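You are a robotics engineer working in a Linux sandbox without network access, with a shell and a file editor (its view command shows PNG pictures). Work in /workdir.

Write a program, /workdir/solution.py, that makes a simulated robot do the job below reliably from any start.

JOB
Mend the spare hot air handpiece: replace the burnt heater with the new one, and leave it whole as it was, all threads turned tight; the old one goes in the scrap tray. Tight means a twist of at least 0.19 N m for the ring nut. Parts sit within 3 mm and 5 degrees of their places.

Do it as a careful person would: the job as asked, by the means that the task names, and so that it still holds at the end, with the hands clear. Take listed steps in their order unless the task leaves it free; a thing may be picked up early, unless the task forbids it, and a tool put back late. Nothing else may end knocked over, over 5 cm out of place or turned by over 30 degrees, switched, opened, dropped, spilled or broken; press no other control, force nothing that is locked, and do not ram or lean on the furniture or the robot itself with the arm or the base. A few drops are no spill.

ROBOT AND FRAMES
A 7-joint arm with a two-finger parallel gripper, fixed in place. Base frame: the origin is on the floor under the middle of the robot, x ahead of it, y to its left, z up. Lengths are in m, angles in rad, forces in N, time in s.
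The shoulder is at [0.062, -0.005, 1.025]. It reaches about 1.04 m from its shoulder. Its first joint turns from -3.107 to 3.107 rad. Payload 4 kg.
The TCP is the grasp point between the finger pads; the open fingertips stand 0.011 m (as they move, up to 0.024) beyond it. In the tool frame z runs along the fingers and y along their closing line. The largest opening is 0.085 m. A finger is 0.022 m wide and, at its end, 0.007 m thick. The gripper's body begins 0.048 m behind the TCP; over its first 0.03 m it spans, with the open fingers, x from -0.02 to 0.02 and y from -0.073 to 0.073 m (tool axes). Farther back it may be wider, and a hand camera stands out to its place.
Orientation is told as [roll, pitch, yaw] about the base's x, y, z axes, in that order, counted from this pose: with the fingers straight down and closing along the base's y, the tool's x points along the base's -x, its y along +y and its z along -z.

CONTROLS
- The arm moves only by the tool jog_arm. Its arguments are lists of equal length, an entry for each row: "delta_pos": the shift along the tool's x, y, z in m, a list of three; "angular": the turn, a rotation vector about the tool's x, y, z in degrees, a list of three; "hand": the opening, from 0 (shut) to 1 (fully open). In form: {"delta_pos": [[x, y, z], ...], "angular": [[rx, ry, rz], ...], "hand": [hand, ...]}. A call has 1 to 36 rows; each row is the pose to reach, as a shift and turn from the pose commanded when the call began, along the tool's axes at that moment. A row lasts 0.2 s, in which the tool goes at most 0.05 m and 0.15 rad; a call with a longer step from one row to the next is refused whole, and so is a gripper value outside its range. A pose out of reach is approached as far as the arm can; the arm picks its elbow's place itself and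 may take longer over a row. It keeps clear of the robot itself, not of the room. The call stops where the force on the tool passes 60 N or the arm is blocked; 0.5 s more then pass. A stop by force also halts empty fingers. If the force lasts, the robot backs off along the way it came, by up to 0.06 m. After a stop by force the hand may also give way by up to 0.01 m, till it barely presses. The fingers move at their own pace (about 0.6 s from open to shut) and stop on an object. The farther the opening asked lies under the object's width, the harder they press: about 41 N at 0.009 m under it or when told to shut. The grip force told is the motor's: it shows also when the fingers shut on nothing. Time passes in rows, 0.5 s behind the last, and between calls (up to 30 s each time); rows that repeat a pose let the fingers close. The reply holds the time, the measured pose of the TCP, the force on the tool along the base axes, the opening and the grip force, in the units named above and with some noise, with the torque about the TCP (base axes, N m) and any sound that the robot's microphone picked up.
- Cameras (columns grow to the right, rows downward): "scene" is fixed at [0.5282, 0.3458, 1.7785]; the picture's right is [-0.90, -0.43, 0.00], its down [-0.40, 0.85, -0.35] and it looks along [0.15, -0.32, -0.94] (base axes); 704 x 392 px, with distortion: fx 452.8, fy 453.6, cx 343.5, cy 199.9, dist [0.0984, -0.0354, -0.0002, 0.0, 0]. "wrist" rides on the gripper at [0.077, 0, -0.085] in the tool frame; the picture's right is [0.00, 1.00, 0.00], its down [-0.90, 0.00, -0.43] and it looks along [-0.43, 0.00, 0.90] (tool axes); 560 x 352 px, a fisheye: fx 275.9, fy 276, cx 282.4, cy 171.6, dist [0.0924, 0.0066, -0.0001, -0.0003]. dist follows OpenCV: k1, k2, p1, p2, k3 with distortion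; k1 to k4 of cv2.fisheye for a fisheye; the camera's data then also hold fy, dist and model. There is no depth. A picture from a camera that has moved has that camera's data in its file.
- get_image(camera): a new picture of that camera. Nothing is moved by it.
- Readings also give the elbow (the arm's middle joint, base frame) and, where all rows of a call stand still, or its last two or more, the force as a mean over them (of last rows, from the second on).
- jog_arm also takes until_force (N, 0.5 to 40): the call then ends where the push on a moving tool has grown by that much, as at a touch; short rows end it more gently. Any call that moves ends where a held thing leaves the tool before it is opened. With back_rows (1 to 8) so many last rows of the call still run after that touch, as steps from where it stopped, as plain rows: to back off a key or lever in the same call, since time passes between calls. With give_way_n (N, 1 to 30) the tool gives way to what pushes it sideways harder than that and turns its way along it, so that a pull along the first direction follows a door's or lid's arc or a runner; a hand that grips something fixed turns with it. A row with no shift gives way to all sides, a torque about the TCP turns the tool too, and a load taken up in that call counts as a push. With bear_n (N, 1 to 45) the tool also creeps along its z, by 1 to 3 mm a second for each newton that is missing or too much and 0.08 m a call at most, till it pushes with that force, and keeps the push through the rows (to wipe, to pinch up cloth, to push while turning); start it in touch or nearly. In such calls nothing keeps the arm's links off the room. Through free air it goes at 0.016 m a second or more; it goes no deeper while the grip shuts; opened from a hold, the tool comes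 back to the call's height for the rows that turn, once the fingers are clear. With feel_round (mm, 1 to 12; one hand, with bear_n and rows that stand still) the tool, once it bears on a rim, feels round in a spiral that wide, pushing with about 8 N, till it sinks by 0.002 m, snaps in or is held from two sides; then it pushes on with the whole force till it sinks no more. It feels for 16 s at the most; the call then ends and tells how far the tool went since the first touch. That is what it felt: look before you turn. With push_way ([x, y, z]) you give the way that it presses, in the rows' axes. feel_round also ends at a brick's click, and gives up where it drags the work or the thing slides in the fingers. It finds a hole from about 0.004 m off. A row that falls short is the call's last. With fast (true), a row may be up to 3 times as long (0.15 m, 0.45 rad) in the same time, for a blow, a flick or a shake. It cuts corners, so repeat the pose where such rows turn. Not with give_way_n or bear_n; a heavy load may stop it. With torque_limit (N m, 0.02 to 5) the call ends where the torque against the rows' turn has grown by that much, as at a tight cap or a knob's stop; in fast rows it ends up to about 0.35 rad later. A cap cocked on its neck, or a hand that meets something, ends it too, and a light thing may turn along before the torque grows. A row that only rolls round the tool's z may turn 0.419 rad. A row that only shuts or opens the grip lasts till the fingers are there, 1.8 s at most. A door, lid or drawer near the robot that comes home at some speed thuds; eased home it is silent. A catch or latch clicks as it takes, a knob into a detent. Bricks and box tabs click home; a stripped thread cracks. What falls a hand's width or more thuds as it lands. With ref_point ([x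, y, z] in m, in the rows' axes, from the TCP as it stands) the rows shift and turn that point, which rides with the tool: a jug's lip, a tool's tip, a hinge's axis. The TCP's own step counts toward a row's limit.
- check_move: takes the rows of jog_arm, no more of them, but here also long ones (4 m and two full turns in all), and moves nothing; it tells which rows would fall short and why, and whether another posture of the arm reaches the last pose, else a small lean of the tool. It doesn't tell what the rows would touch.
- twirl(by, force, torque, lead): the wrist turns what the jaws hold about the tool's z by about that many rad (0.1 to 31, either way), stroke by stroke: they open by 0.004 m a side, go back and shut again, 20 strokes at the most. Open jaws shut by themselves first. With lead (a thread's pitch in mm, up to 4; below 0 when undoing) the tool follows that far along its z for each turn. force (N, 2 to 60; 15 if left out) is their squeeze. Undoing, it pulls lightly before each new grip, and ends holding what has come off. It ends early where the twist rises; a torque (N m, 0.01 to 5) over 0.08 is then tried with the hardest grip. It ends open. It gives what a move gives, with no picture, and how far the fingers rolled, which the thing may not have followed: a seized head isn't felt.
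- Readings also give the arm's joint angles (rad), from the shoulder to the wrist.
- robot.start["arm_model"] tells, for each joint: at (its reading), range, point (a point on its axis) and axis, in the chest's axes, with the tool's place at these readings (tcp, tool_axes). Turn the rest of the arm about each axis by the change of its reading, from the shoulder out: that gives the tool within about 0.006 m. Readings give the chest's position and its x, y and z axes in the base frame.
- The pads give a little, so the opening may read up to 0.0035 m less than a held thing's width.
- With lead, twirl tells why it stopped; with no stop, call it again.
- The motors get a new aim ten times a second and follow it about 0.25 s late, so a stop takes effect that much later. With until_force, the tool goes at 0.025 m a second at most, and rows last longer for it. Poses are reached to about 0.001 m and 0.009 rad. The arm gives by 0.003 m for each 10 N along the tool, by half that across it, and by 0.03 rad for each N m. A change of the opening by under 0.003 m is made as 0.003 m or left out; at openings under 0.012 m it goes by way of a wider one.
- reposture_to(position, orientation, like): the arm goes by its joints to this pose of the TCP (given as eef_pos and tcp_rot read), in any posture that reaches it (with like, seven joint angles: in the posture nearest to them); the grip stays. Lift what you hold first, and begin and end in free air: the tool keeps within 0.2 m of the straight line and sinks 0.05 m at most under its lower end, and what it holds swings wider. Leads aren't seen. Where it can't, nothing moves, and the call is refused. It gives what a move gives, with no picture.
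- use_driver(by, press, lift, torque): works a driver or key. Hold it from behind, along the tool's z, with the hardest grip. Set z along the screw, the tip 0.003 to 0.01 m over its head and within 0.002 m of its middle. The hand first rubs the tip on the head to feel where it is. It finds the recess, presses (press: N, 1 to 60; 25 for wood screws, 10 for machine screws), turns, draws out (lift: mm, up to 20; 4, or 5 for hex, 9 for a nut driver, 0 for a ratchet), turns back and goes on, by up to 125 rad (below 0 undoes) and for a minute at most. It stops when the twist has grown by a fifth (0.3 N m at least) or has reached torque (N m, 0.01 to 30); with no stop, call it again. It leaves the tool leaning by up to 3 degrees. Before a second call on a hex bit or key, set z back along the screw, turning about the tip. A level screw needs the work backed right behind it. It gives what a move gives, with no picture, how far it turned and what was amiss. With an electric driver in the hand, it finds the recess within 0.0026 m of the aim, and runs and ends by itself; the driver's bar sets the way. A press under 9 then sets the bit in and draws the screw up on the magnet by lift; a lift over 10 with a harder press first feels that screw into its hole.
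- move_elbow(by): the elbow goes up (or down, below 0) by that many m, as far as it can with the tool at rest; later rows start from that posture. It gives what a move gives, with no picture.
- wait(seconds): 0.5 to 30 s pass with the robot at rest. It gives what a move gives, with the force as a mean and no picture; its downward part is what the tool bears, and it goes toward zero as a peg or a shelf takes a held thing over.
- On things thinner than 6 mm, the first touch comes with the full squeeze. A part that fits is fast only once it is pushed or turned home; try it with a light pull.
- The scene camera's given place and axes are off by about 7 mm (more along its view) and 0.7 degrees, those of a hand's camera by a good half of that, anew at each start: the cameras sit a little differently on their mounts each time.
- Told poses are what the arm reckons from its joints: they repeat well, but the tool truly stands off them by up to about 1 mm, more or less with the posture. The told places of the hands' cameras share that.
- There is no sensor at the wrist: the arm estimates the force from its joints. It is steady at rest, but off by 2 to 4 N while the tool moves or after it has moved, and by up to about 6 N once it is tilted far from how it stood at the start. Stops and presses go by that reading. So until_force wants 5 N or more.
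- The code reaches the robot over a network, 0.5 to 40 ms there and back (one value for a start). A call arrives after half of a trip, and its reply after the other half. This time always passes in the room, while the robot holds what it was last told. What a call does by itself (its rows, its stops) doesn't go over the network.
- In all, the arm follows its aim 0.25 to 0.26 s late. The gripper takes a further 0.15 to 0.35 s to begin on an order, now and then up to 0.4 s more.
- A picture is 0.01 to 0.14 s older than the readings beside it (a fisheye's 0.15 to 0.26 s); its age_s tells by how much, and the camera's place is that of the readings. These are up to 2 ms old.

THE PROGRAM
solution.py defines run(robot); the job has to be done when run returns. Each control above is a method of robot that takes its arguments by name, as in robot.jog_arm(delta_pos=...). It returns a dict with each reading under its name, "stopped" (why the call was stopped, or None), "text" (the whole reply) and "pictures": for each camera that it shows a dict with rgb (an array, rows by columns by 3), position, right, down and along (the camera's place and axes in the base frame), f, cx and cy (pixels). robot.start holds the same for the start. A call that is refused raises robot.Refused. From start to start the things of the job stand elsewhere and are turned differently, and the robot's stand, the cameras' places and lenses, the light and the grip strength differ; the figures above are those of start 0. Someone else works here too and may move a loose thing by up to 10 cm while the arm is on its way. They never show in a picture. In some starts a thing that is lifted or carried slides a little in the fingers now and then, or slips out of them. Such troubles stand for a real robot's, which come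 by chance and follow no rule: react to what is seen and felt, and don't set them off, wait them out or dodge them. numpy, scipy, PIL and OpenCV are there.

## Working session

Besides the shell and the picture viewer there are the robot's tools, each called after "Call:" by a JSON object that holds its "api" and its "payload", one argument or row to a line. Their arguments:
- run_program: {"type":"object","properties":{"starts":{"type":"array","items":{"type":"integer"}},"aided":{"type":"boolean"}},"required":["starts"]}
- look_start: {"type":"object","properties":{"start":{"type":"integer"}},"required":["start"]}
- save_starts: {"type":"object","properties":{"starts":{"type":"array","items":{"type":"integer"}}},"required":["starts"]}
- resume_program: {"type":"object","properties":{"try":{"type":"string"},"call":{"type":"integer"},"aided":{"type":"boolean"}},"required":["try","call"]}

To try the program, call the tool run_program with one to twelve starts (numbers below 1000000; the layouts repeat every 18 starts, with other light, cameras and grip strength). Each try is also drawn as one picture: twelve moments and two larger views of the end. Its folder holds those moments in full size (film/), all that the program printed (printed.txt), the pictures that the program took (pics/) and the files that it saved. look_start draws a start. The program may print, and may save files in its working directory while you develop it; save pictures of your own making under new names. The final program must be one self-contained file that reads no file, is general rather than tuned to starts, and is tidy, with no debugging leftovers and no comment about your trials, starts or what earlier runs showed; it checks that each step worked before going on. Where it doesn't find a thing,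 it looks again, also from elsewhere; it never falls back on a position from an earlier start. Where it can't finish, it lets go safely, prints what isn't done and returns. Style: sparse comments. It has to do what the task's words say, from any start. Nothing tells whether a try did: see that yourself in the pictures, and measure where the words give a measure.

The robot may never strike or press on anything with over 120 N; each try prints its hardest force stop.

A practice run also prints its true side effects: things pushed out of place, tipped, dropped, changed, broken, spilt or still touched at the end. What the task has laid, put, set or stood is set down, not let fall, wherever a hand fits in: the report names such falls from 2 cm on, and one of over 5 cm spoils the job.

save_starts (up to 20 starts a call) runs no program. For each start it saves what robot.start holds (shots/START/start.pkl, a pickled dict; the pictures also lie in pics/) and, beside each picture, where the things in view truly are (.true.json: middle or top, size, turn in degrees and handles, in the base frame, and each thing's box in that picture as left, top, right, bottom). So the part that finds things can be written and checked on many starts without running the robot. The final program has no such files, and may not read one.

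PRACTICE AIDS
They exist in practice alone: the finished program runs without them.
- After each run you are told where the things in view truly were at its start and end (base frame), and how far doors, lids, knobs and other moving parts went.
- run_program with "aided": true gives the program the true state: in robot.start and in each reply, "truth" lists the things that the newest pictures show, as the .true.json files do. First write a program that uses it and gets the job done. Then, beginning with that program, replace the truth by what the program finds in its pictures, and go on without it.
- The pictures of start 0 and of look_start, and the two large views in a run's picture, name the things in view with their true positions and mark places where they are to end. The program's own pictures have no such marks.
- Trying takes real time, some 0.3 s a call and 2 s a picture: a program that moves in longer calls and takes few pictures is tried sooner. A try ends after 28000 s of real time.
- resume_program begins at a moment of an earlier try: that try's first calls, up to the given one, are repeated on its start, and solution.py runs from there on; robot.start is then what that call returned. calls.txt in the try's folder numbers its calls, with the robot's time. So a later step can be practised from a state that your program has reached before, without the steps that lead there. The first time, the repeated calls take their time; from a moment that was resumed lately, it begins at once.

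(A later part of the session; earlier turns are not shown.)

```bash
cd /workdir && cat src/a_geom.py src/b_view.py
```

```text
"""Replace the heater of the hot air handpiece.

The ring nut is undone from the side. The barrel is lifted off with the parts that ride on it, then the sleeve
with its air guide; both stand on the bench while the heaters are swapped, and go back in the reverse order.
"""
import re
from collections import namedtuple
from functools import lru_cache
from itertools import product

import cv2
import numpy as np
from scipy import ndimage, special
from scipy.optimize import least_squares
from scipy.spatial.transform import Rotation

rad = np.radians
UP = np.array([0.0, 0.0, 1.0])
BENCH = 0.74
FULL_OPEN = 0.085

# seat: height of the foot in the handpiece; grip: where it is taken, from the foot; tilt: the hand's lean from the
# part's axis; reach: how far beyond the TCP the axis lies; squeeze: the opening asked; rims: the heights at which
# the foot can catch on its way home, each with its play.
Part = namedtuple('Part', 'name seat length radius width grip tilt reach squeeze rims')
BARREL = Part('barrel', 0.845, 0.125, 0.022, 0.025, 0.074, rad(80), 0.004, 0.0,
              ((0.930, 0.0011), (0.921, 0.0005), (0.858, 0.0007)))
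SLEEVE = Part('sleeve', 0.858, 0.072, 0.011, 0.021, 0.047, rad(68), 0.006, 0.0175, ((0.914, 0.0008), (0.868, 0.0006)))
HEATER = Part('heater', 0.846, 0.068, 0.011, 0.016, 0.039, rad(85), 0.010, 0.0, ((0.855, 0.0007),))
NUT_Z, NUT_WIDTH, PITCH = 0.849, 0.042, 0.002

SHOULDER = np.array([0.06, 0.0, 1.025])
UPPER_ARM, FOREARM, HAND = 0.4208, 0.3144, 0.3095
TOOL_DOWN = np.diag([-1.0, 1.0, -1.0])
LENS = np.array([0.077, 0.0, -0.085])
LENS_TILT = rad(25.5)


class Failure(Exception):
    pass


class Slipped(Failure):
    pass


def unit(v):
    return np.asarray(v, float) / np.linalg.norm(v)


def turn(vector):
    return Rotation.from_rotvec(vector).as_matrix()


def rotvec(matrix):
    return Rotation.from_matrix(matrix).as_rotvec()


def heading(angle):
    return np.array([np.cos(angle), np.sin(angle), 0.0])


def bearing(v):
    return np.arctan2(v[1], v[0])


def wrap(angle):
    return (angle + np.pi) % (2 * np.pi) - np.pi


def level(point, z):
    return np.array([point[0], point[1], z])


def apart(a, b):
    return float(np.hypot(a[0] - b[0], a[1] - b[1]))


def side(azimuth, tilt):
    """Tool axes for a hand that comes from `azimuth`, leaning by `tilt` from the vertical, camera on top."""
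    h = heading(azimuth)
    z, x = -h * np.sin(tilt) - UP * np.cos(tilt), UP * np.sin(tilt) - h * np.cos(tilt)
    return np.column_stack([x, np.cross(z, x), z])


def lying(axis, tilt, roll):
    """Tool axes for a hand that comes from above onto a rod along `axis`, with the camera on that side."""
    over = turn(axis * roll) @ unit(UP - axis * axis[2])
    z, x = -axis * np.cos(tilt) - over * np.sin(tilt), axis * np.sin(tilt) - over * np.cos(tilt)
    return np.column_stack([x, np.cross(z, x), z])


def raised(pose, by):
    return pose[0] + by * UP, pose[1]


def cylinder(foot, axis, radius, start, end, rings=2):
    """Points on the outside of a round thing."""
    u = unit(np.cross(axis, [0.3, 1, 0.2]))
    return np.array([foot + s * axis + radius * turn(axis * a) @ u
                     for s in np.linspace(start, end, rings) for a in rad(np.arange(0, 360, 45))])


def looking_at(target, azimuth, tilt, distance, over=0.0):
    """Tool pose that has `target` in the hand camera's picture, by the angle `over` above its middle."""
    R = side(azimuth, tilt)
    return target - R @ (LENS + distance * np.array([np.sin(over - LENS_TILT), 0, np.cos(over - LENS_TILT)])), R


def finger_tip(opening):
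    """How far the fingertips stand beyond the TCP."""
    return 0.024 - 0.013 * (opening / FULL_OPEN) ** 2.5


def between(a, b, step=0.04, swing=0.14):
    (p0, R0), (p1, R1) = a, b
    w = rotvec(R1 @ R0.T)
    n = int(max(1, np.ceil(np.linalg.norm(p1 - p0) / step), np.ceil(np.linalg.norm(w) / swing)))
    return [(p0 + (p1 - p0) * k / n, turn(w * k / n) @ R0) for k in range(1, n + 1)]


def joints(p, R, flip):
    """Joint angles with the elbow up and the sixth joint of sign `flip`; None if out of reach."""
    w = p - HAND * R[:, 2] - SHOULDER
    c = (w @ w - UPPER_ARM ** 2 - FOREARM ** 2) / (2 * UPPER_ARM * FOREARM)
    if abs(c) > 1:
        return None
    q1, q4 = bearing(w), np.arccos(c)
    q2 = np.arctan2(np.hypot(w[0], w[1]), w[2]) - np.arctan2(FOREARM * np.sin(q4), UPPER_ARM + FOREARM * c)
    c1, s1, c2, s2 = np.cos(q1), np.sin(q1), np.cos(q2 + q4), np.sin(q2 + q4)
    M = np.array([[c1 * c2, s1 * c2, -s2], [-s1, c1, 0], [c1 * s2, s1 * s2, c2]]) @ R * [-1, -1, 1]
    return np.array([q1, q2, 0, q4, -np.arctan2(flip * M[1, 2], flip * M[0, 2]),
                     flip * np.arccos(np.clip(M[2, 2], -1, 1)), -np.arctan2(flip * M[2, 1], -flip * M[2, 0])])


def pose_of(q):
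    upper = turn(q[0] * UP) @ turn([0, q[1], 0])
    fore = upper @ turn(-q[2] * UP) @ turn([0, q[3], 0])
    R = fore @ turn(-q[4] * UP) @ turn([0, q[5], 0]) @ turn(-q[6] * UP) * [-1, -1, 1]
    return SHOULDER + UPPER_ARM * upper[:, 2] + FOREARM * fore[:, 2] + HAND * R[:, 2], R


def by_joints(*stops):
    """Poses along straight lines between the joint angles `stops`."""
    poses = [pose_of(stops[0])] + [pose_of(q) for a, b in zip(stops, stops[1:])
                                   for q in np.linspace(a, b, 2 + int(np.linalg.norm(b - a) / 0.11))[1:]]
    return [pose for leg in zip(poses, poses[1:]) for pose in between(*leg, step=0.047)]


def leeway(poses, flip):
    """The least angle left to a joint limit or a singular posture along these poses."""
    least, before = 1.0, None
    for p, R in poses:
        q = joints(p, R, flip)
        if q is None or (before is not None and np.abs(q - before).max() > 2):
            return -1.0
        least = min(least, 2.15 - q[1], q[3] - 0.3, 2.51 - q[3], 2.95 - abs(q[4]), 2.0 - abs(q[5]),
                    abs(q[5]) - 0.25, 2.9 - abs(q[6]))
        before = q
    return least


# ---------------------------------------------------------------- pictures

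class View:
    """A picture with its camera. A hand camera's view also has the tool's pose."""

    def __init__(self, picture, tool=None, opening=FULL_OPEN):
        self.rgb, self.tool = picture['rgb'], tool
        u, _, vt = np.linalg.svd(np.column_stack([picture['right'], picture['down'], picture['along']]))
        self.told = np.array(picture['position'], float), u @ vt
        self.p, self.R = self.told
        self.focal = np.array([picture['f'], picture['fy']])
        self.middle = np.array([picture['cx'], picture['cy']])
        self.dist, self.fisheye = np.array(picture['dist'], float), picture['model'] == 'fisheye'
        self.soft = cv2.GaussianBlur(self.rgb.astype(np.float32), (0, 0), 0.7)
        log = np.log(self.soft + 8)
        tint = np.dstack([log[..., 1] - log[..., 0], log[..., 1] - log[..., 2], log.mean(axis=2)])
        green = tint[(tint[..., 0] > 0.05) & (tint[..., 0] < 0.35) & (tint[..., 1] > 0.04) & (tint[..., 2] > 4)]
        if len(green) > 500:
            green = green[green[:, 0] > np.percentile(green[:, 0], 90) - 0.06]
            self.tint = tint - np.median(green, axis=0).astype(np.float32)
        else:
            self.tint = tint - np.float32([0.17, 0.17, 5.0])
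        self.covered = np.zeros(self.rgb.shape[:2], np.float32)
        if tool is not None:
            y, tip = opening / 2, finger_tip(opening) + 0.003
            for s in (-1, 1):
                corners = [(x, s * t, z) for x in (-0.015, 0.015) for t, z in
                           ((y - 0.003, tip), (y + 0.011, tip), (y - 0.003, -0.045), (y + 0.03, -0.03), (0.075, -0.05))]
                self.cover(np.array(corners) @ tool[1].T + tool[0])

    def remount(self, error):
        """Correct the told place of the camera by a shift and a turn in the tool's axes."""
        T = self.tool[1]
        self.p, self.R = self.told[0] + T @ error[:3], turn(T @ error[3:]) @ self.told[1]
        return self

    def project(self, points):
        Q = (points - self.p) @ self.R
        d, r = self.dist, np.hypot(Q[..., 0], Q[..., 1]) + 1e-12
        if self.fisheye:
            t = np.arctan2(r, Q[..., 2])
            s = np.minimum(t * t, 2)
            bent = t * (1 + s * (d[0] + s * (d[1] + s * (d[2] + s * d[3]))))
        else:
            t = r / np.maximum(Q[..., 2], 1e-3)
            s = np.minimum(t * t, 1.2)
            bent = t * (1 + s * (d[0] + s * (d[1] + s * d[4])))
        return Q[..., :2] * (bent / r)[..., None] * self.focal + self.middle

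    def inside(self, uv, border=2):
        h, w = self.rgb.shape[:2]
        return (uv[..., 0] > border) & (uv[..., 0] < w - 1 - border) & (uv[..., 1] > border) & (uv[..., 1] < h - 1 - border)

    def cover(self, corners):
        """Disregard what lies behind the convex body with these corners."""
        cv2.fillConvexPoly(self.covered, cv2.convexHull(np.int32(self.project(corners))), 1.0)

    def hidden(self, uv):
        return sample(self.covered, uv) > 0.01

    def colour(self, name):
        """How well each pixel has the named colour, 0 to 1. Tints are counted from the bench's."""
        a, b, light = self.tint[..., 0], self.tint[..., 1], self.tint[..., 2]
        over = {
            'bench': lambda: [(0.08 - abs(a)) / 0.02, (0.11 - abs(b)) / 0.03, (light + 1.1) / 0.2],
            'orange': lambda: [(-0.42 - a) / 0.1, (-0.62 * a - b) / 0.1],
            'yellow': lambda: [(b - 0.36) / 0.1, (a + 0.47) / 0.05, (light + 0.5 + b) / 0.2],
            'white': lambda: [(-0.07 - a) / 0.03, (a + 0.3) / 0.05, (0.14 - b) / 0.05, (b + 0.16) / 0.04,
                              (light + 0.7) / 0.3],
            'gold': lambda: [(b - 0.22) / 0.15, (-0.14 - a) / 0.08],
            'blue': lambda: [(-0.36 - b) / 0.1, (a - 0.03) / 0.08],
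            'pink': lambda: [(-0.24 - a) / 0.05, (-0.04 - b) / 0.05, (light + 0.3) / 0.2],
            'tan': lambda: [(-0.17 - a) / 0.05, (a + 0.42) / 0.05, (b - 0.08) / 0.06, (0.5 - b) / 0.08],
        }[name]()
        return np.clip(0.5 + 0.5 * np.min(over, axis=0), 0, 1).astype(np.float32)


def sample(image, uv):
    """The image's values at pixel places of any shape; 0 outside it."""
    flat = uv.reshape(-1, 2).astype(np.float32)
    rows = np.resize(flat, (-(-len(flat) // 1024), 1024, 2))
    values = cv2.remap(image, rows, None, cv2.INTER_LINEAR).reshape((-1,) + image.shape[2:])
    return values[:len(flat)].reshape(uv.shape[:-1] + image.shape[2:])


class Grid:
    """Level cells round a point of the bench."""

    def __init__(self, middle, half, cell):
        self.cell, self.n = cell, 2 * int(half / cell) + 1
        self.corner = np.asarray(middle[:2], float) - cell * (self.n // 2)
        self.xy = self.corner + cell * np.stack(np.mgrid[:self.n, :self.n], axis=-1)

    def points(self, z):
        return np.dstack([self.xy, np.full((self.n, self.n), z)])

    def index(self, points):
        ij = np.clip(np.rint((np.asarray(points)[..., :2] - self.corner) / self.cell).astype(int), 0, self.n - 1)
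        return ij[..., 0], ij[..., 1]

    def plan(self, view, colour, z):
        return sample(view.colour(colour) * (1 - view.covered), view.project(self.points(z)))

    def seen(self, view, z):
        return sample(1 - view.covered, view.project(self.points(z)))

    def box(self, length, width, angle, half):
        n = int(half / self.cell)
        x, y = np.mgrid[-n:n + 1, -n:n + 1] * self.cell
        u, v = x * np.cos(angle) + y * np.sin(angle), y * np.cos(angle) - x * np.sin(angle)
        return np.clip(0.5 + np.minimum(length / 2 - abs(u), width / 2 - abs(v)) / self.cell, 0, 1).astype(np.float32)

    def find_box(self, plan, length, width, rim, angles):
        """Score, middle and angle of the rectangle that is best filled and best clear round about."""
        best, half = (-1.0, None, 0.0), np.hypot(length, width) / 2 + 1.5 * rim
        for angle in angles:
            inner = self.box(length, width, angle, half)
            band = self.box(length + 2 * rim, width + 2 * rim, angle, half) - inner
            score = cv2.filter2D(plan, -1, inner / inner.sum() - band / band.sum(), borderType=cv2.BORDER_CONSTANT)
            at = np.unravel_index(np.argmax(score), score.shape)
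            if score[at] > best[0]:
                best = (float(score[at]), level(self.xy[at], BENCH), angle)
        return best


PLATE, PLATE_Z = (0.1105, 0.1005), 0.7495
TRAY, TRAY_Z = (0.14, 0.10), 0.764


def find_plate(views, grid):
    plan = np.max([grid.plan(v, 'orange', PLATE_Z) for v in views], axis=0)
    score, middle, angle = grid.find_box(plan, *PLATE, 0.015, rad(np.arange(0, 180, 4)))
    return (middle, angle) if score > 0.35 else None


def find_tray(views, grid):
    plan = np.max([grid.plan(v, 'yellow', TRAY_Z) for v in views], axis=0)
    plan += 0.3 * (1 - np.max([grid.seen(v, TRAY_Z) for v in views], axis=0))
    score, middle, angle = grid.find_box(plan, *TRAY, 0.015, rad(np.arange(0, 180, 4)))
    return (middle, angle) if score > 0.5 else None


def tray_shows(view, middle, angle):
    """How well what is seen of this place fits the tray, 0 to 1."""
    grid = Grid(middle, 0.12, 0.003)
    plan, seen = grid.plan(view, 'yellow', TRAY_Z), grid.seen(view, TRAY_Z)
    inner = grid.box(*TRAY, angle, 0.12)
    band = grid.box(*np.add(TRAY, 0.05), angle, 0.12) - inner
    return (plan * inner).sum() / ((seen * inner).sum() + 1) - (plan * band).sum() / ((seen * band).sum() + 1)


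def white_rods(view, grid, allowed, count=3):
    """Middles and directions (either way round) of the white rods that show best on the bench."""
    plan = grid.plan(view, 'white', BENCH + 0.009)
    angles, scores = rad(np.arange(0, 180, 10)), []
    for angle in angles:
        inner = grid.box(0.06, 0.013, angle, 0.06)
        band = grid.box(0.1, 0.04, angle, 0.06) - grid.box(0.082, 0.024, angle, 0.06)
        scores.append(cv2.filter2D(plan, -1, inner / inner.sum() - 1.5 * band / band.sum(), borderType=cv2.BORDER_CONSTANT))
    score, rods = np.max(scores, axis=0) * allowed, []
    while len(rods) < count and score.max() > 0.3:
        at = np.unravel_index(np.argmax(score), score.shape)
        rods.append((level(grid.xy[at], BENCH + 0.009), angles[np.argmax([s[at] for s in scores])]))
        score[np.linalg.norm(grid.xy - grid.xy[at], axis=-1) < 0.04] = 0
    return rods
```

```bash
cd /workdir && cat src/b2_fit.py src/c_map.py src/d_arm.py
```

```text
# ---------------------------------------------------------------- fitting outlines

def signal(view, name):
    r, g, b = np.moveaxis(view.soft, 2, 0)
    if name == 'white':
        red, yellow = -view.tint[..., 0], view.tint[..., 1]
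        pale = np.clip(np.minimum(red, np.minimum(0.2 - 0.7 * (red - 0.25), 0.3 - 0.8 * yellow)), 0, 0.2)
        return 100 * pale + 40 * np.log(view.soft.min(axis=2) + 8)
    return {'red': r - g, 'blue': b - r, 'dark': -g}[name]


def plate_outline(view, middle, angle):
    """Points on the plate's outline, with the directions along it and away from it."""
    points, along, outward = [], [], []
    for k in range(4):
        n, t = heading(angle + k * np.pi / 2), heading(angle + (k + 1) * np.pi / 2)
        edge = middle + n * PLATE[k % 2] / 2
        facing = (view.told[0] - edge) @ n > 0
        for s in np.linspace(-0.04, 0.04, 15):
            points.append(level(edge + s * t, BENCH if facing else PLATE_Z))
            along.append(t)
            outward.append(n)
    return np.array(points), np.array(along), np.array(outward)


def rod_outline(view, origin, axis, start, end, radius, count=8):
    """The same for the two flanks of a round rod, from `start` to `end` along its axis."""
    middles = origin + np.linspace(start, end, count)[:, None] * axis
    sight = view.p - origin - axis * ((view.p - origin) @ axis)
    sine = min(radius / np.linalg.norm(sight), 1)
    flanks = [sine * unit(sight) + s * np.sqrt(1 - sine ** 2) * unit(np.cross(axis, sight)) for s in (-1, 1)]
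    return (np.vstack([middles + radius * f for f in flanks]), np.tile(axis, (2 * count, 1)),
            np.repeat(flanks, count, axis=0))


def find_edges(view, image, outline, reach, least):
    """Where `image` falls most steeply across an outline: places, normals, and which of them count."""
    points, along, outward = outline
    uv = view.project(points)
    t = view.project(points + 1e-4 * along) - uv
    n = np.column_stack([t[:, 1], -t[:, 0]]) / np.linalg.norm(t, axis=1)[:, None]
    n *= np.sign(np.sum(n * (view.project(points + 1e-4 * outward) - uv), axis=1))[:, None]
    steps = np.arange(-reach - 3, reach + 3.01, 0.25)
    places = uv[:, None] + steps[None, :, None] * n[:, None]
    fall = -ndimage.gaussian_filter1d(sample(image, places), 4, axis=1, order=1, mode='nearest')[:, 11:-11] * 4
    rows, k = np.arange(len(uv)), np.clip(fall.argmax(axis=1), 1, fall.shape[1] - 2)
    a, b, c = fall[rows, k - 1], fall[rows, k], fall[rows, k + 1]
    good = (b > least) & (b >= a) & (b >= c) & view.inside(places[:, 0]) & view.inside(places[:, -1])
    offset = steps[11:-11][k] + 0.125 * np.clip((a - c) / np.minimum(a - 2 * b + c, -1e-6), -1, 1)
    return uv + offset[:, None] * n, n, good & ~view.hidden(uv)


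def fit(guess, outlines, prior, reaches):
    """Fit parameters to the edges. `outlines(x)` lists (view, image, outline, least contrast); `prior(x)` gives
    further residuals. Gives the parameters and, for each outline, the share of its points that agree."""
    x = np.array(guess, float)
    for reach in reaches:
        edges = [find_edges(view, image, outline, reach, least) for view, image, outline, least in outlines(x)]

        def misses(x):
            return [np.sum((view.project(outline[0]) - uv) * n, axis=1)
                    for (view, _, outline, _), (uv, n, _) in zip(outlines(x), edges)]

        def residuals(x):
            soft = 0.4 + 0.15 * reach
            near = np.concatenate([m[good] for m, (_, _, good) in zip(misses(x), edges)]) / soft
            return np.concatenate([soft * np.sign(near) * np.sqrt(np.log1p(near ** 2)), prior(x)])

        x = least_squares(residuals, x, x_scale=1e-3, diff_step=None, max_nfev=8, method='trf').x
    return x, np.array([np.mean(good & (abs(m) < 1)) for m, (_, _, good) in zip(misses(x), edges)])


def handpiece_outlines(view, images, middle, angle):
    found = [(view, images['red'], plate_outline(view, middle, angle), 5)]
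    if view.told[0][2] > 1.08:
        return found
    foot = level(middle, 0)
    return found + [(view, images['blue'], rod_outline(view, foot, UP, 0.840, 0.856, 0.0212), 5),
                    (view, images['dark'], rod_outline(view, foot, UP, 0.866, 0.892, 0.0186), 5),
                    (view, images['dark'], rod_outline(view, foot, UP, 0.795, 0.820, 0.0182), 3)]


def fit_handpiece(views, middle, angles, doubt):
    """The handpiece's axis and turn, the hand camera's error on its mount, and how well they agree."""
    images = [{name: signal(view, name) for name in ('red', 'blue', 'dark')} for view in views]

    def outlines(x):
        return [outline for view, image in zip(views, images)
                for outline in handpiece_outlines(view.remount(x[3:]), image, level(x[:2], BENCH), x[2])]

    def prior(x):
        return np.r_[(x[:2] - middle[:2]) / doubt, x[3:] / [0.004, 0.004, 0.008, 0.01, 0.01, 0.01]]

    x, shares = max((fit(np.r_[middle[:2], angle, np.zeros(6)], outlines, prior, (18, 12, 7, 3, 2))
                     for angle in angles), key=lambda found: found[1].mean())
    return level(x[:2], BENCH), x[2], x[3:], shares.mean()


def nut_height(view, middle):
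    heights = np.arange(0.82, 0.885, 0.0005)
    front = level(middle, 0) + [NUT_WIDTH / 2 * heading(bearing(view.p - middle) + a) for a in np.linspace(-0.8, 0.8, 9)]
    blue = sample(view.colour('blue'), view.project(front[:, None] + heights[:, None] * UP)).mean(axis=0)
    return blue @ heights / (blue.sum() + 1e-6)


def end_outline(view, middle, away, radius, count=7):
    """The near rim of a rod's end, which faces `away`."""
    sight = view.p - middle
    near = unit(sight - away * (sight @ away))
    spokes = np.array([turn(away * a) @ near for a in np.linspace(-0.7, 0.7, count)])
    return middle + radius * spokes, np.cross(away, spokes), np.tile(away, (count, 1))


# middle: of its length; axis: from the brass pin to the top; agreement: with the pictures, 0 to 1.
Lying = namedtuple('Lying', 'middle axis agreement')
RESTING = rad(-2.8)


def sloping(angle, slope):
    return np.cos(slope) * heading(angle) + np.sin(slope) * UP


def fit_heater(views, middle, axis, flat=True, reaches=(6, 4, 2)):
    images = [signal(view, 'white') for view in views]

    def outlines(x):
        d = sloping(*x[3:])
        tip = x[:3] - d * HEATER.length / 2
        return [(view, image, outline, 2) for view, image in zip(views, images) for outline in (
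            rod_outline(view, tip, d, 0.027, 0.06, 0.0073, 12), rod_outline(view, tip, d, 0.0072, 0.0085, 0.0107, 2),
            end_outline(view, tip + d * HEATER.length, d, 0.008), end_outline(view, tip + d * 0.0062, -d, 0.0107))]

    def prior(x):
        return np.array([(x[2] - BENCH - 0.009) / 0.0002, (x[4] - RESTING) / 0.004]) / (1 if flat else 50)

    x, shares = fit(np.r_[middle, bearing(axis), np.arcsin(axis[2])], outlines, prior, reaches)
    return Lying(x[:3], sloping(*x[3:]), shares.mean())


def brass(view, heater):
    """How clearly the pin shows at its end of the heater."""
    across = unit(np.cross(heater.axis, UP))
    pin = np.array([[heater.middle - s * heater.axis + t * across for t in np.arange(-0.005, 0.0051, 0.001)]
                    for s in np.arange(0.028, 0.046, 0.001)])
    return ndimage.uniform_filter(sample(view.colour('gold'), view.project(pin)), 3).max()


def find_heater(view, grid, allowed):
    found = []
    for middle, angle in white_rods(view, grid, allowed):
        for turned in (0, np.pi):
            axis = sloping(angle + turned, RESTING)
            heater = max((fit_heater([view], middle + shift * heading(angle), axis) for shift in (-0.004, 0.004)),
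                         key=lambda fitted: fitted.agreement)
            found.append((heater.agreement + 0.3 * brass(view, heater), heater))
    score, heater = max(found, key=lambda pair: pair[0], default=(0, None))
    return heater if score > 0.7 else None


def marks(part, towards):
    """Colours with the points, from the foot of a standing part, that should and should not show them."""
    def ring(radius, heights, angles):
        return [radius * heading(towards + rad(a)) + z * UP for z in heights for a in angles]

    if part is BARREL:
        return [('blue', ring(0.021, (0.005, 0.014, 0.022), (-60, -30, 0, 30, 60)),
                 ring(0.025, (0.01, 0.018), (-90, 90)) + ring(0.024, (0.002,), (-30, 0, 30)) + ring(0.0186, (0.042,), (0,)))]
    return [('tan', ring(0.0105, (0.004, 0.02, 0.036), (-45, 0, 45)),
             ring(0.0135, (0.01, 0.03), (-90, 90)) + ring(0.0135, (0,), (-30, 0, 30))),
            ('pink', ring(0.0083, (0.072,), range(0, 360, 45)), ring(0.0125, (0.072,), range(90, 271, 30)))]


def find_standing(view, part, near, within):
    """The foot of the barrel or sleeve that stands about `near`, and how well it shows."""
    colours = {name: view.colour(name) * (1 - view.covered) for name, _, _ in marks(part, 0)}
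    foot = near
    for grid in (lambda: Grid(near, within, 0.002), lambda: Grid(foot, 0.006, 0.0004)):
        feet = grid().points(near[2]).reshape(-1, 1, 3)
        score = np.mean([sample(colours[name], view.project(feet + on)).mean(axis=1)
                         - sample(colours[name], view.project(feet + off)).mean(axis=1)
                         for name, on, off in marks(part, bearing(view.p - foot))], axis=0)
        foot = feet[score > score.max() - 0.04, 0]
        foot = foot[np.linalg.norm(foot - feet[score.argmax()], axis=1) < 0.01].mean(axis=0)
    return foot, score.max()


# ---------------------------------------------------------------- room to move

@lru_cache
def tool_points(opening):
    """Points on the outside of the fingers, and of the rest of the hand and wrist, in the tool's axes."""
    y, tip = opening / 2, finger_tip(opening)
    fingers = [(x, s * (y + t), z) for s in (-1, 1) for x in (-0.011, 0, 0.011)
               for z, thick in ((tip, 0.007), (tip - 0.012, 0.008), (tip - 0.025, 0.012), (tip - 0.04, 0.02))
               for t in (0, thick)]
    wide = min(0.073, y + 0.04)
    body = [(x, s, z) for x in (-0.02, 0.02) for s in np.linspace(-wide, wide, 7) for z in (-0.05, -0.065, -0.08)]
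    body += [(0.047 * np.cos(a), 0.047 * np.sin(a), z)
             for a in rad(np.arange(0, 360, 36)) for z in np.arange(-0.10, -0.37, -0.026)]
    body += [(x, s, z) for x in (0.055, 0.078, 0.1) for s in (-0.022, 0, 0.022) for z in (-0.075, -0.115)]
    body += [(0.085, s, z) for s in (-0.047, 0, 0.047) for z in (-0.145, -0.19)]
    return np.array(fingers), np.array(body)


class Bench:
    """Heights over the bench, made from where the pictures show its bare top."""

    def __init__(self, middle):
        self.grid = Grid(middle, 0.62, 0.004)
        self.bare = np.zeros((self.grid.n,) * 2, bool)
        self.posts = {}
        self.height = np.full(self.bare.shape, 0.985)
        self.refresh()

    def add(self, view):
        self.bare |= self.grid.plan(view, 'bench', BENCH) > 0.7

    def update(self):
        cell = self.grid.cell
        labels, _ = ndimage.label(ndimage.binary_opening(self.bare, iterations=2))
        top = labels == 1 + np.argmax(np.bincount(labels.ravel())[1:])
        hull = cv2.convexHull(self.grid.xy[top].astype(np.float32))
        hull = cv2.approxPolyDP(hull, 0.006, True)[:, 0].astype(float)
        self.from_edge = np.full(top.shape, 1.0)
        floor = np.zeros_like(top)
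        for a, b in zip(hull, np.roll(hull, 1, axis=0)):
            inward = unit([b[1] - a[1], a[0] - b[0]])
            inward *= np.sign((hull.mean(axis=0) - a) @ inward)
            depth = (self.grid.xy - a) @ inward
            self.from_edge = np.minimum(self.from_edge, depth)
            if a @ inward > -0.3:
                floor |= depth < 0.015
        self.taken = ndimage.binary_opening(~self.bare & ~floor)
        # Small things are low; anything large may rise as steeply as the leaflet.
        labels, _ = ndimage.label(ndimage.binary_opening(self.taken, iterations=3))
        thick = ndimage.distance_transform_edt(labels > 0) * cell
        large = np.isin(labels, np.unique(labels[thick > 0.085]))
        self.height = BENCH + np.where(large, np.minimum(0.03 + 1.9 * thick, 0.27), 0.035 * self.taken)
        self.refresh()

    def post(self, name, at=None, radius=0.0, top=0.0):
        """Note, or with no place forget, an upright thing."""
        self.posts.pop(name, None)
        if at is not None:
            self.posts[name] = (np.array(at[:2]), radius, top)
        self.refresh()

    def refresh(self):
        height = self.height.copy()
        for at, radius, top in self.posts.values():
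            near = np.linalg.norm(self.grid.xy - at, axis=-1) < radius
            height[near] = np.maximum(height[near], top)
        self.fine = height
        self.coarse = ndimage.grey_dilation(height, footprint=np.hypot(*np.mgrid[-3:4, -3:4]) <= 3)

    def room(self):
        """Each cell's distance from the nearest thing."""
        return ndimage.distance_transform_edt(self.fine < BENCH + 0.001) * self.grid.cell

    def clearance(self, poses, opening, fingers=True, load=None):
        """The least height of the hand, and of the points `load` that it carries, over what is under it."""
        tips, body = tool_points(opening)
        if load is not None:
            body = np.vstack([body, load])
        least = 1.0
        for p, R in poses:
            P = body @ R.T + p
            least = min(least, (P[:, 2] - self.coarse[self.grid.index(P)]).min() - 0.006)
            if fingers:
                P = tips @ R.T + p
                least = min(least, (P[:, 2] - self.fine[self.grid.index(P)]).min())
        return least


# ---------------------------------------------------------------- the arm

class Arm:
    """Moves to poses in the base frame. `p` and `R` are the commanded pose, `pos` and `rot` the measured one."""

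    def __init__(self, robot):
        self.robot, self.reply = robot, robot.start
        self.opening = FULL_OPEN
        self.hold = None
        self.heater_fast = True
        self.mount = np.zeros(6)
        self.dice = np.random.default_rng(0)
        self.sync()

    pos = property(lambda self: np.array(self.reply['eef_pos'], float))
    rot = property(lambda self: Rotation.from_euler('xyz', self.reply['tcp_rot']).as_matrix() @ TOOL_DOWN)
    width = property(lambda self: self.reply['grip_width'])
    flip = property(lambda self: 1 if self.reply['joint angles'][5] > 0 else -1)
    pose = property(lambda self: (self.p, self.R))
    foot = property(lambda self: self.pos + self.rot @ self.hold.foot)

    def sync(self):
        self.p, self.R = self.pos, self.rot

    def note(self, reply):
        """Take in a reply. The heater snaps as its socket takes it, and pops as it comes loose."""
        self.reply = reply
        for sound in re.findall('snap|pop', ' '.join(re.findall('heard.*', reply['text']))):
            self.heater_fast = sound == 'snap'
        LOG(self)  # dbg
        if reply['stopped']:
            self.sync()
        return reply['stopped']

    def check_hold(self):
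        if self.hold and (self.reply['grip_force'] < 3 or self.width < self.hold.width - 0.0022):
            part, self.hold = self.hold.part, None
            raise Slipped(f'the {part.name} slipped out of the fingers')

    def rows(self, poses, openings=None, **options):
        """Run the poses as rows; gives why they were stopped, or None."""
        openings = openings or [self.opening] * len(poses)
        for k in range(0, len(poses), 36):
            part = poses[k:k + 36]
            self.opening = openings[k:k + 36][-1]
            stopped = self.note(self.robot.jog_arm(
                delta_pos=[(self.R.T @ (p - self.p)).tolist() for p, _ in part],
                angular=[np.degrees(rotvec(self.R.T @ R)).tolist() for _, R in part],
                hand=[min(opening / FULL_OPEN, 1.0) for opening in openings[k:k + 36]], **options))
            if not stopped:
                self.p, self.R = part[-1]
                if np.linalg.norm(self.pos - self.p) > 0.025 or np.linalg.norm(rotvec(self.rot @ self.R.T)) > 0.07:
                    self.sync()
                    stopped = 'the arm fell short'
            self.check_hold()
            if stopped:
                return stopped
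        return None

    def follow(self, poses, openings=None):
        stopped = self.rows(poses, openings)
        if stopped:
            raise Failure(f'a move was cut short: {stopped}')

    def move(self, p, R=None, step=0.04):
        self.follow(between(self.pose, (p, self.R if R is None else R), step))

    def shift(self, by, step=0.04):
        self.move(self.p + by, step=step)

    def touch(self, p, force=5, step=0.005):
        """Go towards `p` until something is met; tells whether it was."""
        return bool(self.rows(between(self.pose, (p, self.R), step), until_force=force))

    def swing(self, q):
        """Change to the posture with the joint angles `q`; tells whether the arm could."""
        p, R = pose_of(q)
        angles = Rotation.from_matrix(R @ TOOL_DOWN).as_euler('xyz')
        try:
            self.note(self.robot.reposture_to(position=p.tolist(), orientation=angles.tolist(), like=q.tolist()))
        except self.robot.Refused as refusal:
            say('swing refused', self.reply['joint angles'], q, str(refusal)[:300])  # dbg
            return False
        self.sync()
        self.check_hold()
        return self.flip * q[5] > 0 and np.linalg.norm(self.pos - p) < 0.01

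    def settle(self, p, R, point=np.zeros(3)):
        """Bring `point`, given in the tool's axes, to `p`, and correct the commanded pose by what is missing.
        The arm does not follow steps of under a millimetre, so each further try comes anew from above."""
        goal = p - R @ point, R
        for k in range(7):
            self.follow(between(self.pose, goal, 0.02) if k == 0 else [raised(goal, 0.0025), goal])
            error = self.pos + self.rot @ point - p
            near = np.hypot(*error[:2]) < 0.00035 * (1 + k / 6) and abs(error[2]) < 0.001
            share = 0.8 if np.linalg.norm(error) > 0.0009 else 0.45
            self.R = turn(rotvec(self.rot @ R.T) * 0.3) @ R
            self.p = p + share * error - self.R @ point
            if near:
                break

    def plumb(self, line, z, step, **options):
        """Take the held part's foot up or down to the height `z`, keeping it over the point `line`.
        Gives why that was stopped, or None."""
        start = self.foot[2]
        for k, height in enumerate(np.linspace(start, z, 2 + int(abs(z - start) / 0.03))[1:]):
            if k:
                self.p = self.p + 0.5 * level(self.foot - line, 0)
            goal = level(line, height) - self.R @ self.hold.foot, self.R
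            stopped = self.rows(between(self.pose, goal, step), **options)
            if stopped:
                return stopped
        return None

    def lower(self, line, z):
        """Lower the held part's foot to the height `z`. If it comes to rest before, gives where."""
        while self.plumb(line, z, 0.005, until_force=5):
            foot = self.foot
            self.shift(-0.002 * UP)
            if foot[2] - self.foot[2] < 0.001:
                self.shift(0.002 * UP)
                return foot
            if self.foot[2] < z + 0.001:
                break
        return None

    def fingers(self, *openings):
        if openings != (self.opening,):
            self.follow([self.pose] * len(openings), list(openings))

    def look(self, camera='wrist'):
        self.note(self.robot.wait(seconds=0.5))
        reply = self.robot.get_image(camera=camera)
        picture = reply['pictures'][camera]
        SAVE(self, reply, picture)  # dbg
        if camera == 'scene':
            return View(picture)
        view = View(picture, (self.pos, self.rot), self.width).remount(self.mount)
        if self.hold:
            view.cover(self.hold.points() @ self.rot.T + self.pos)
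        return view
```

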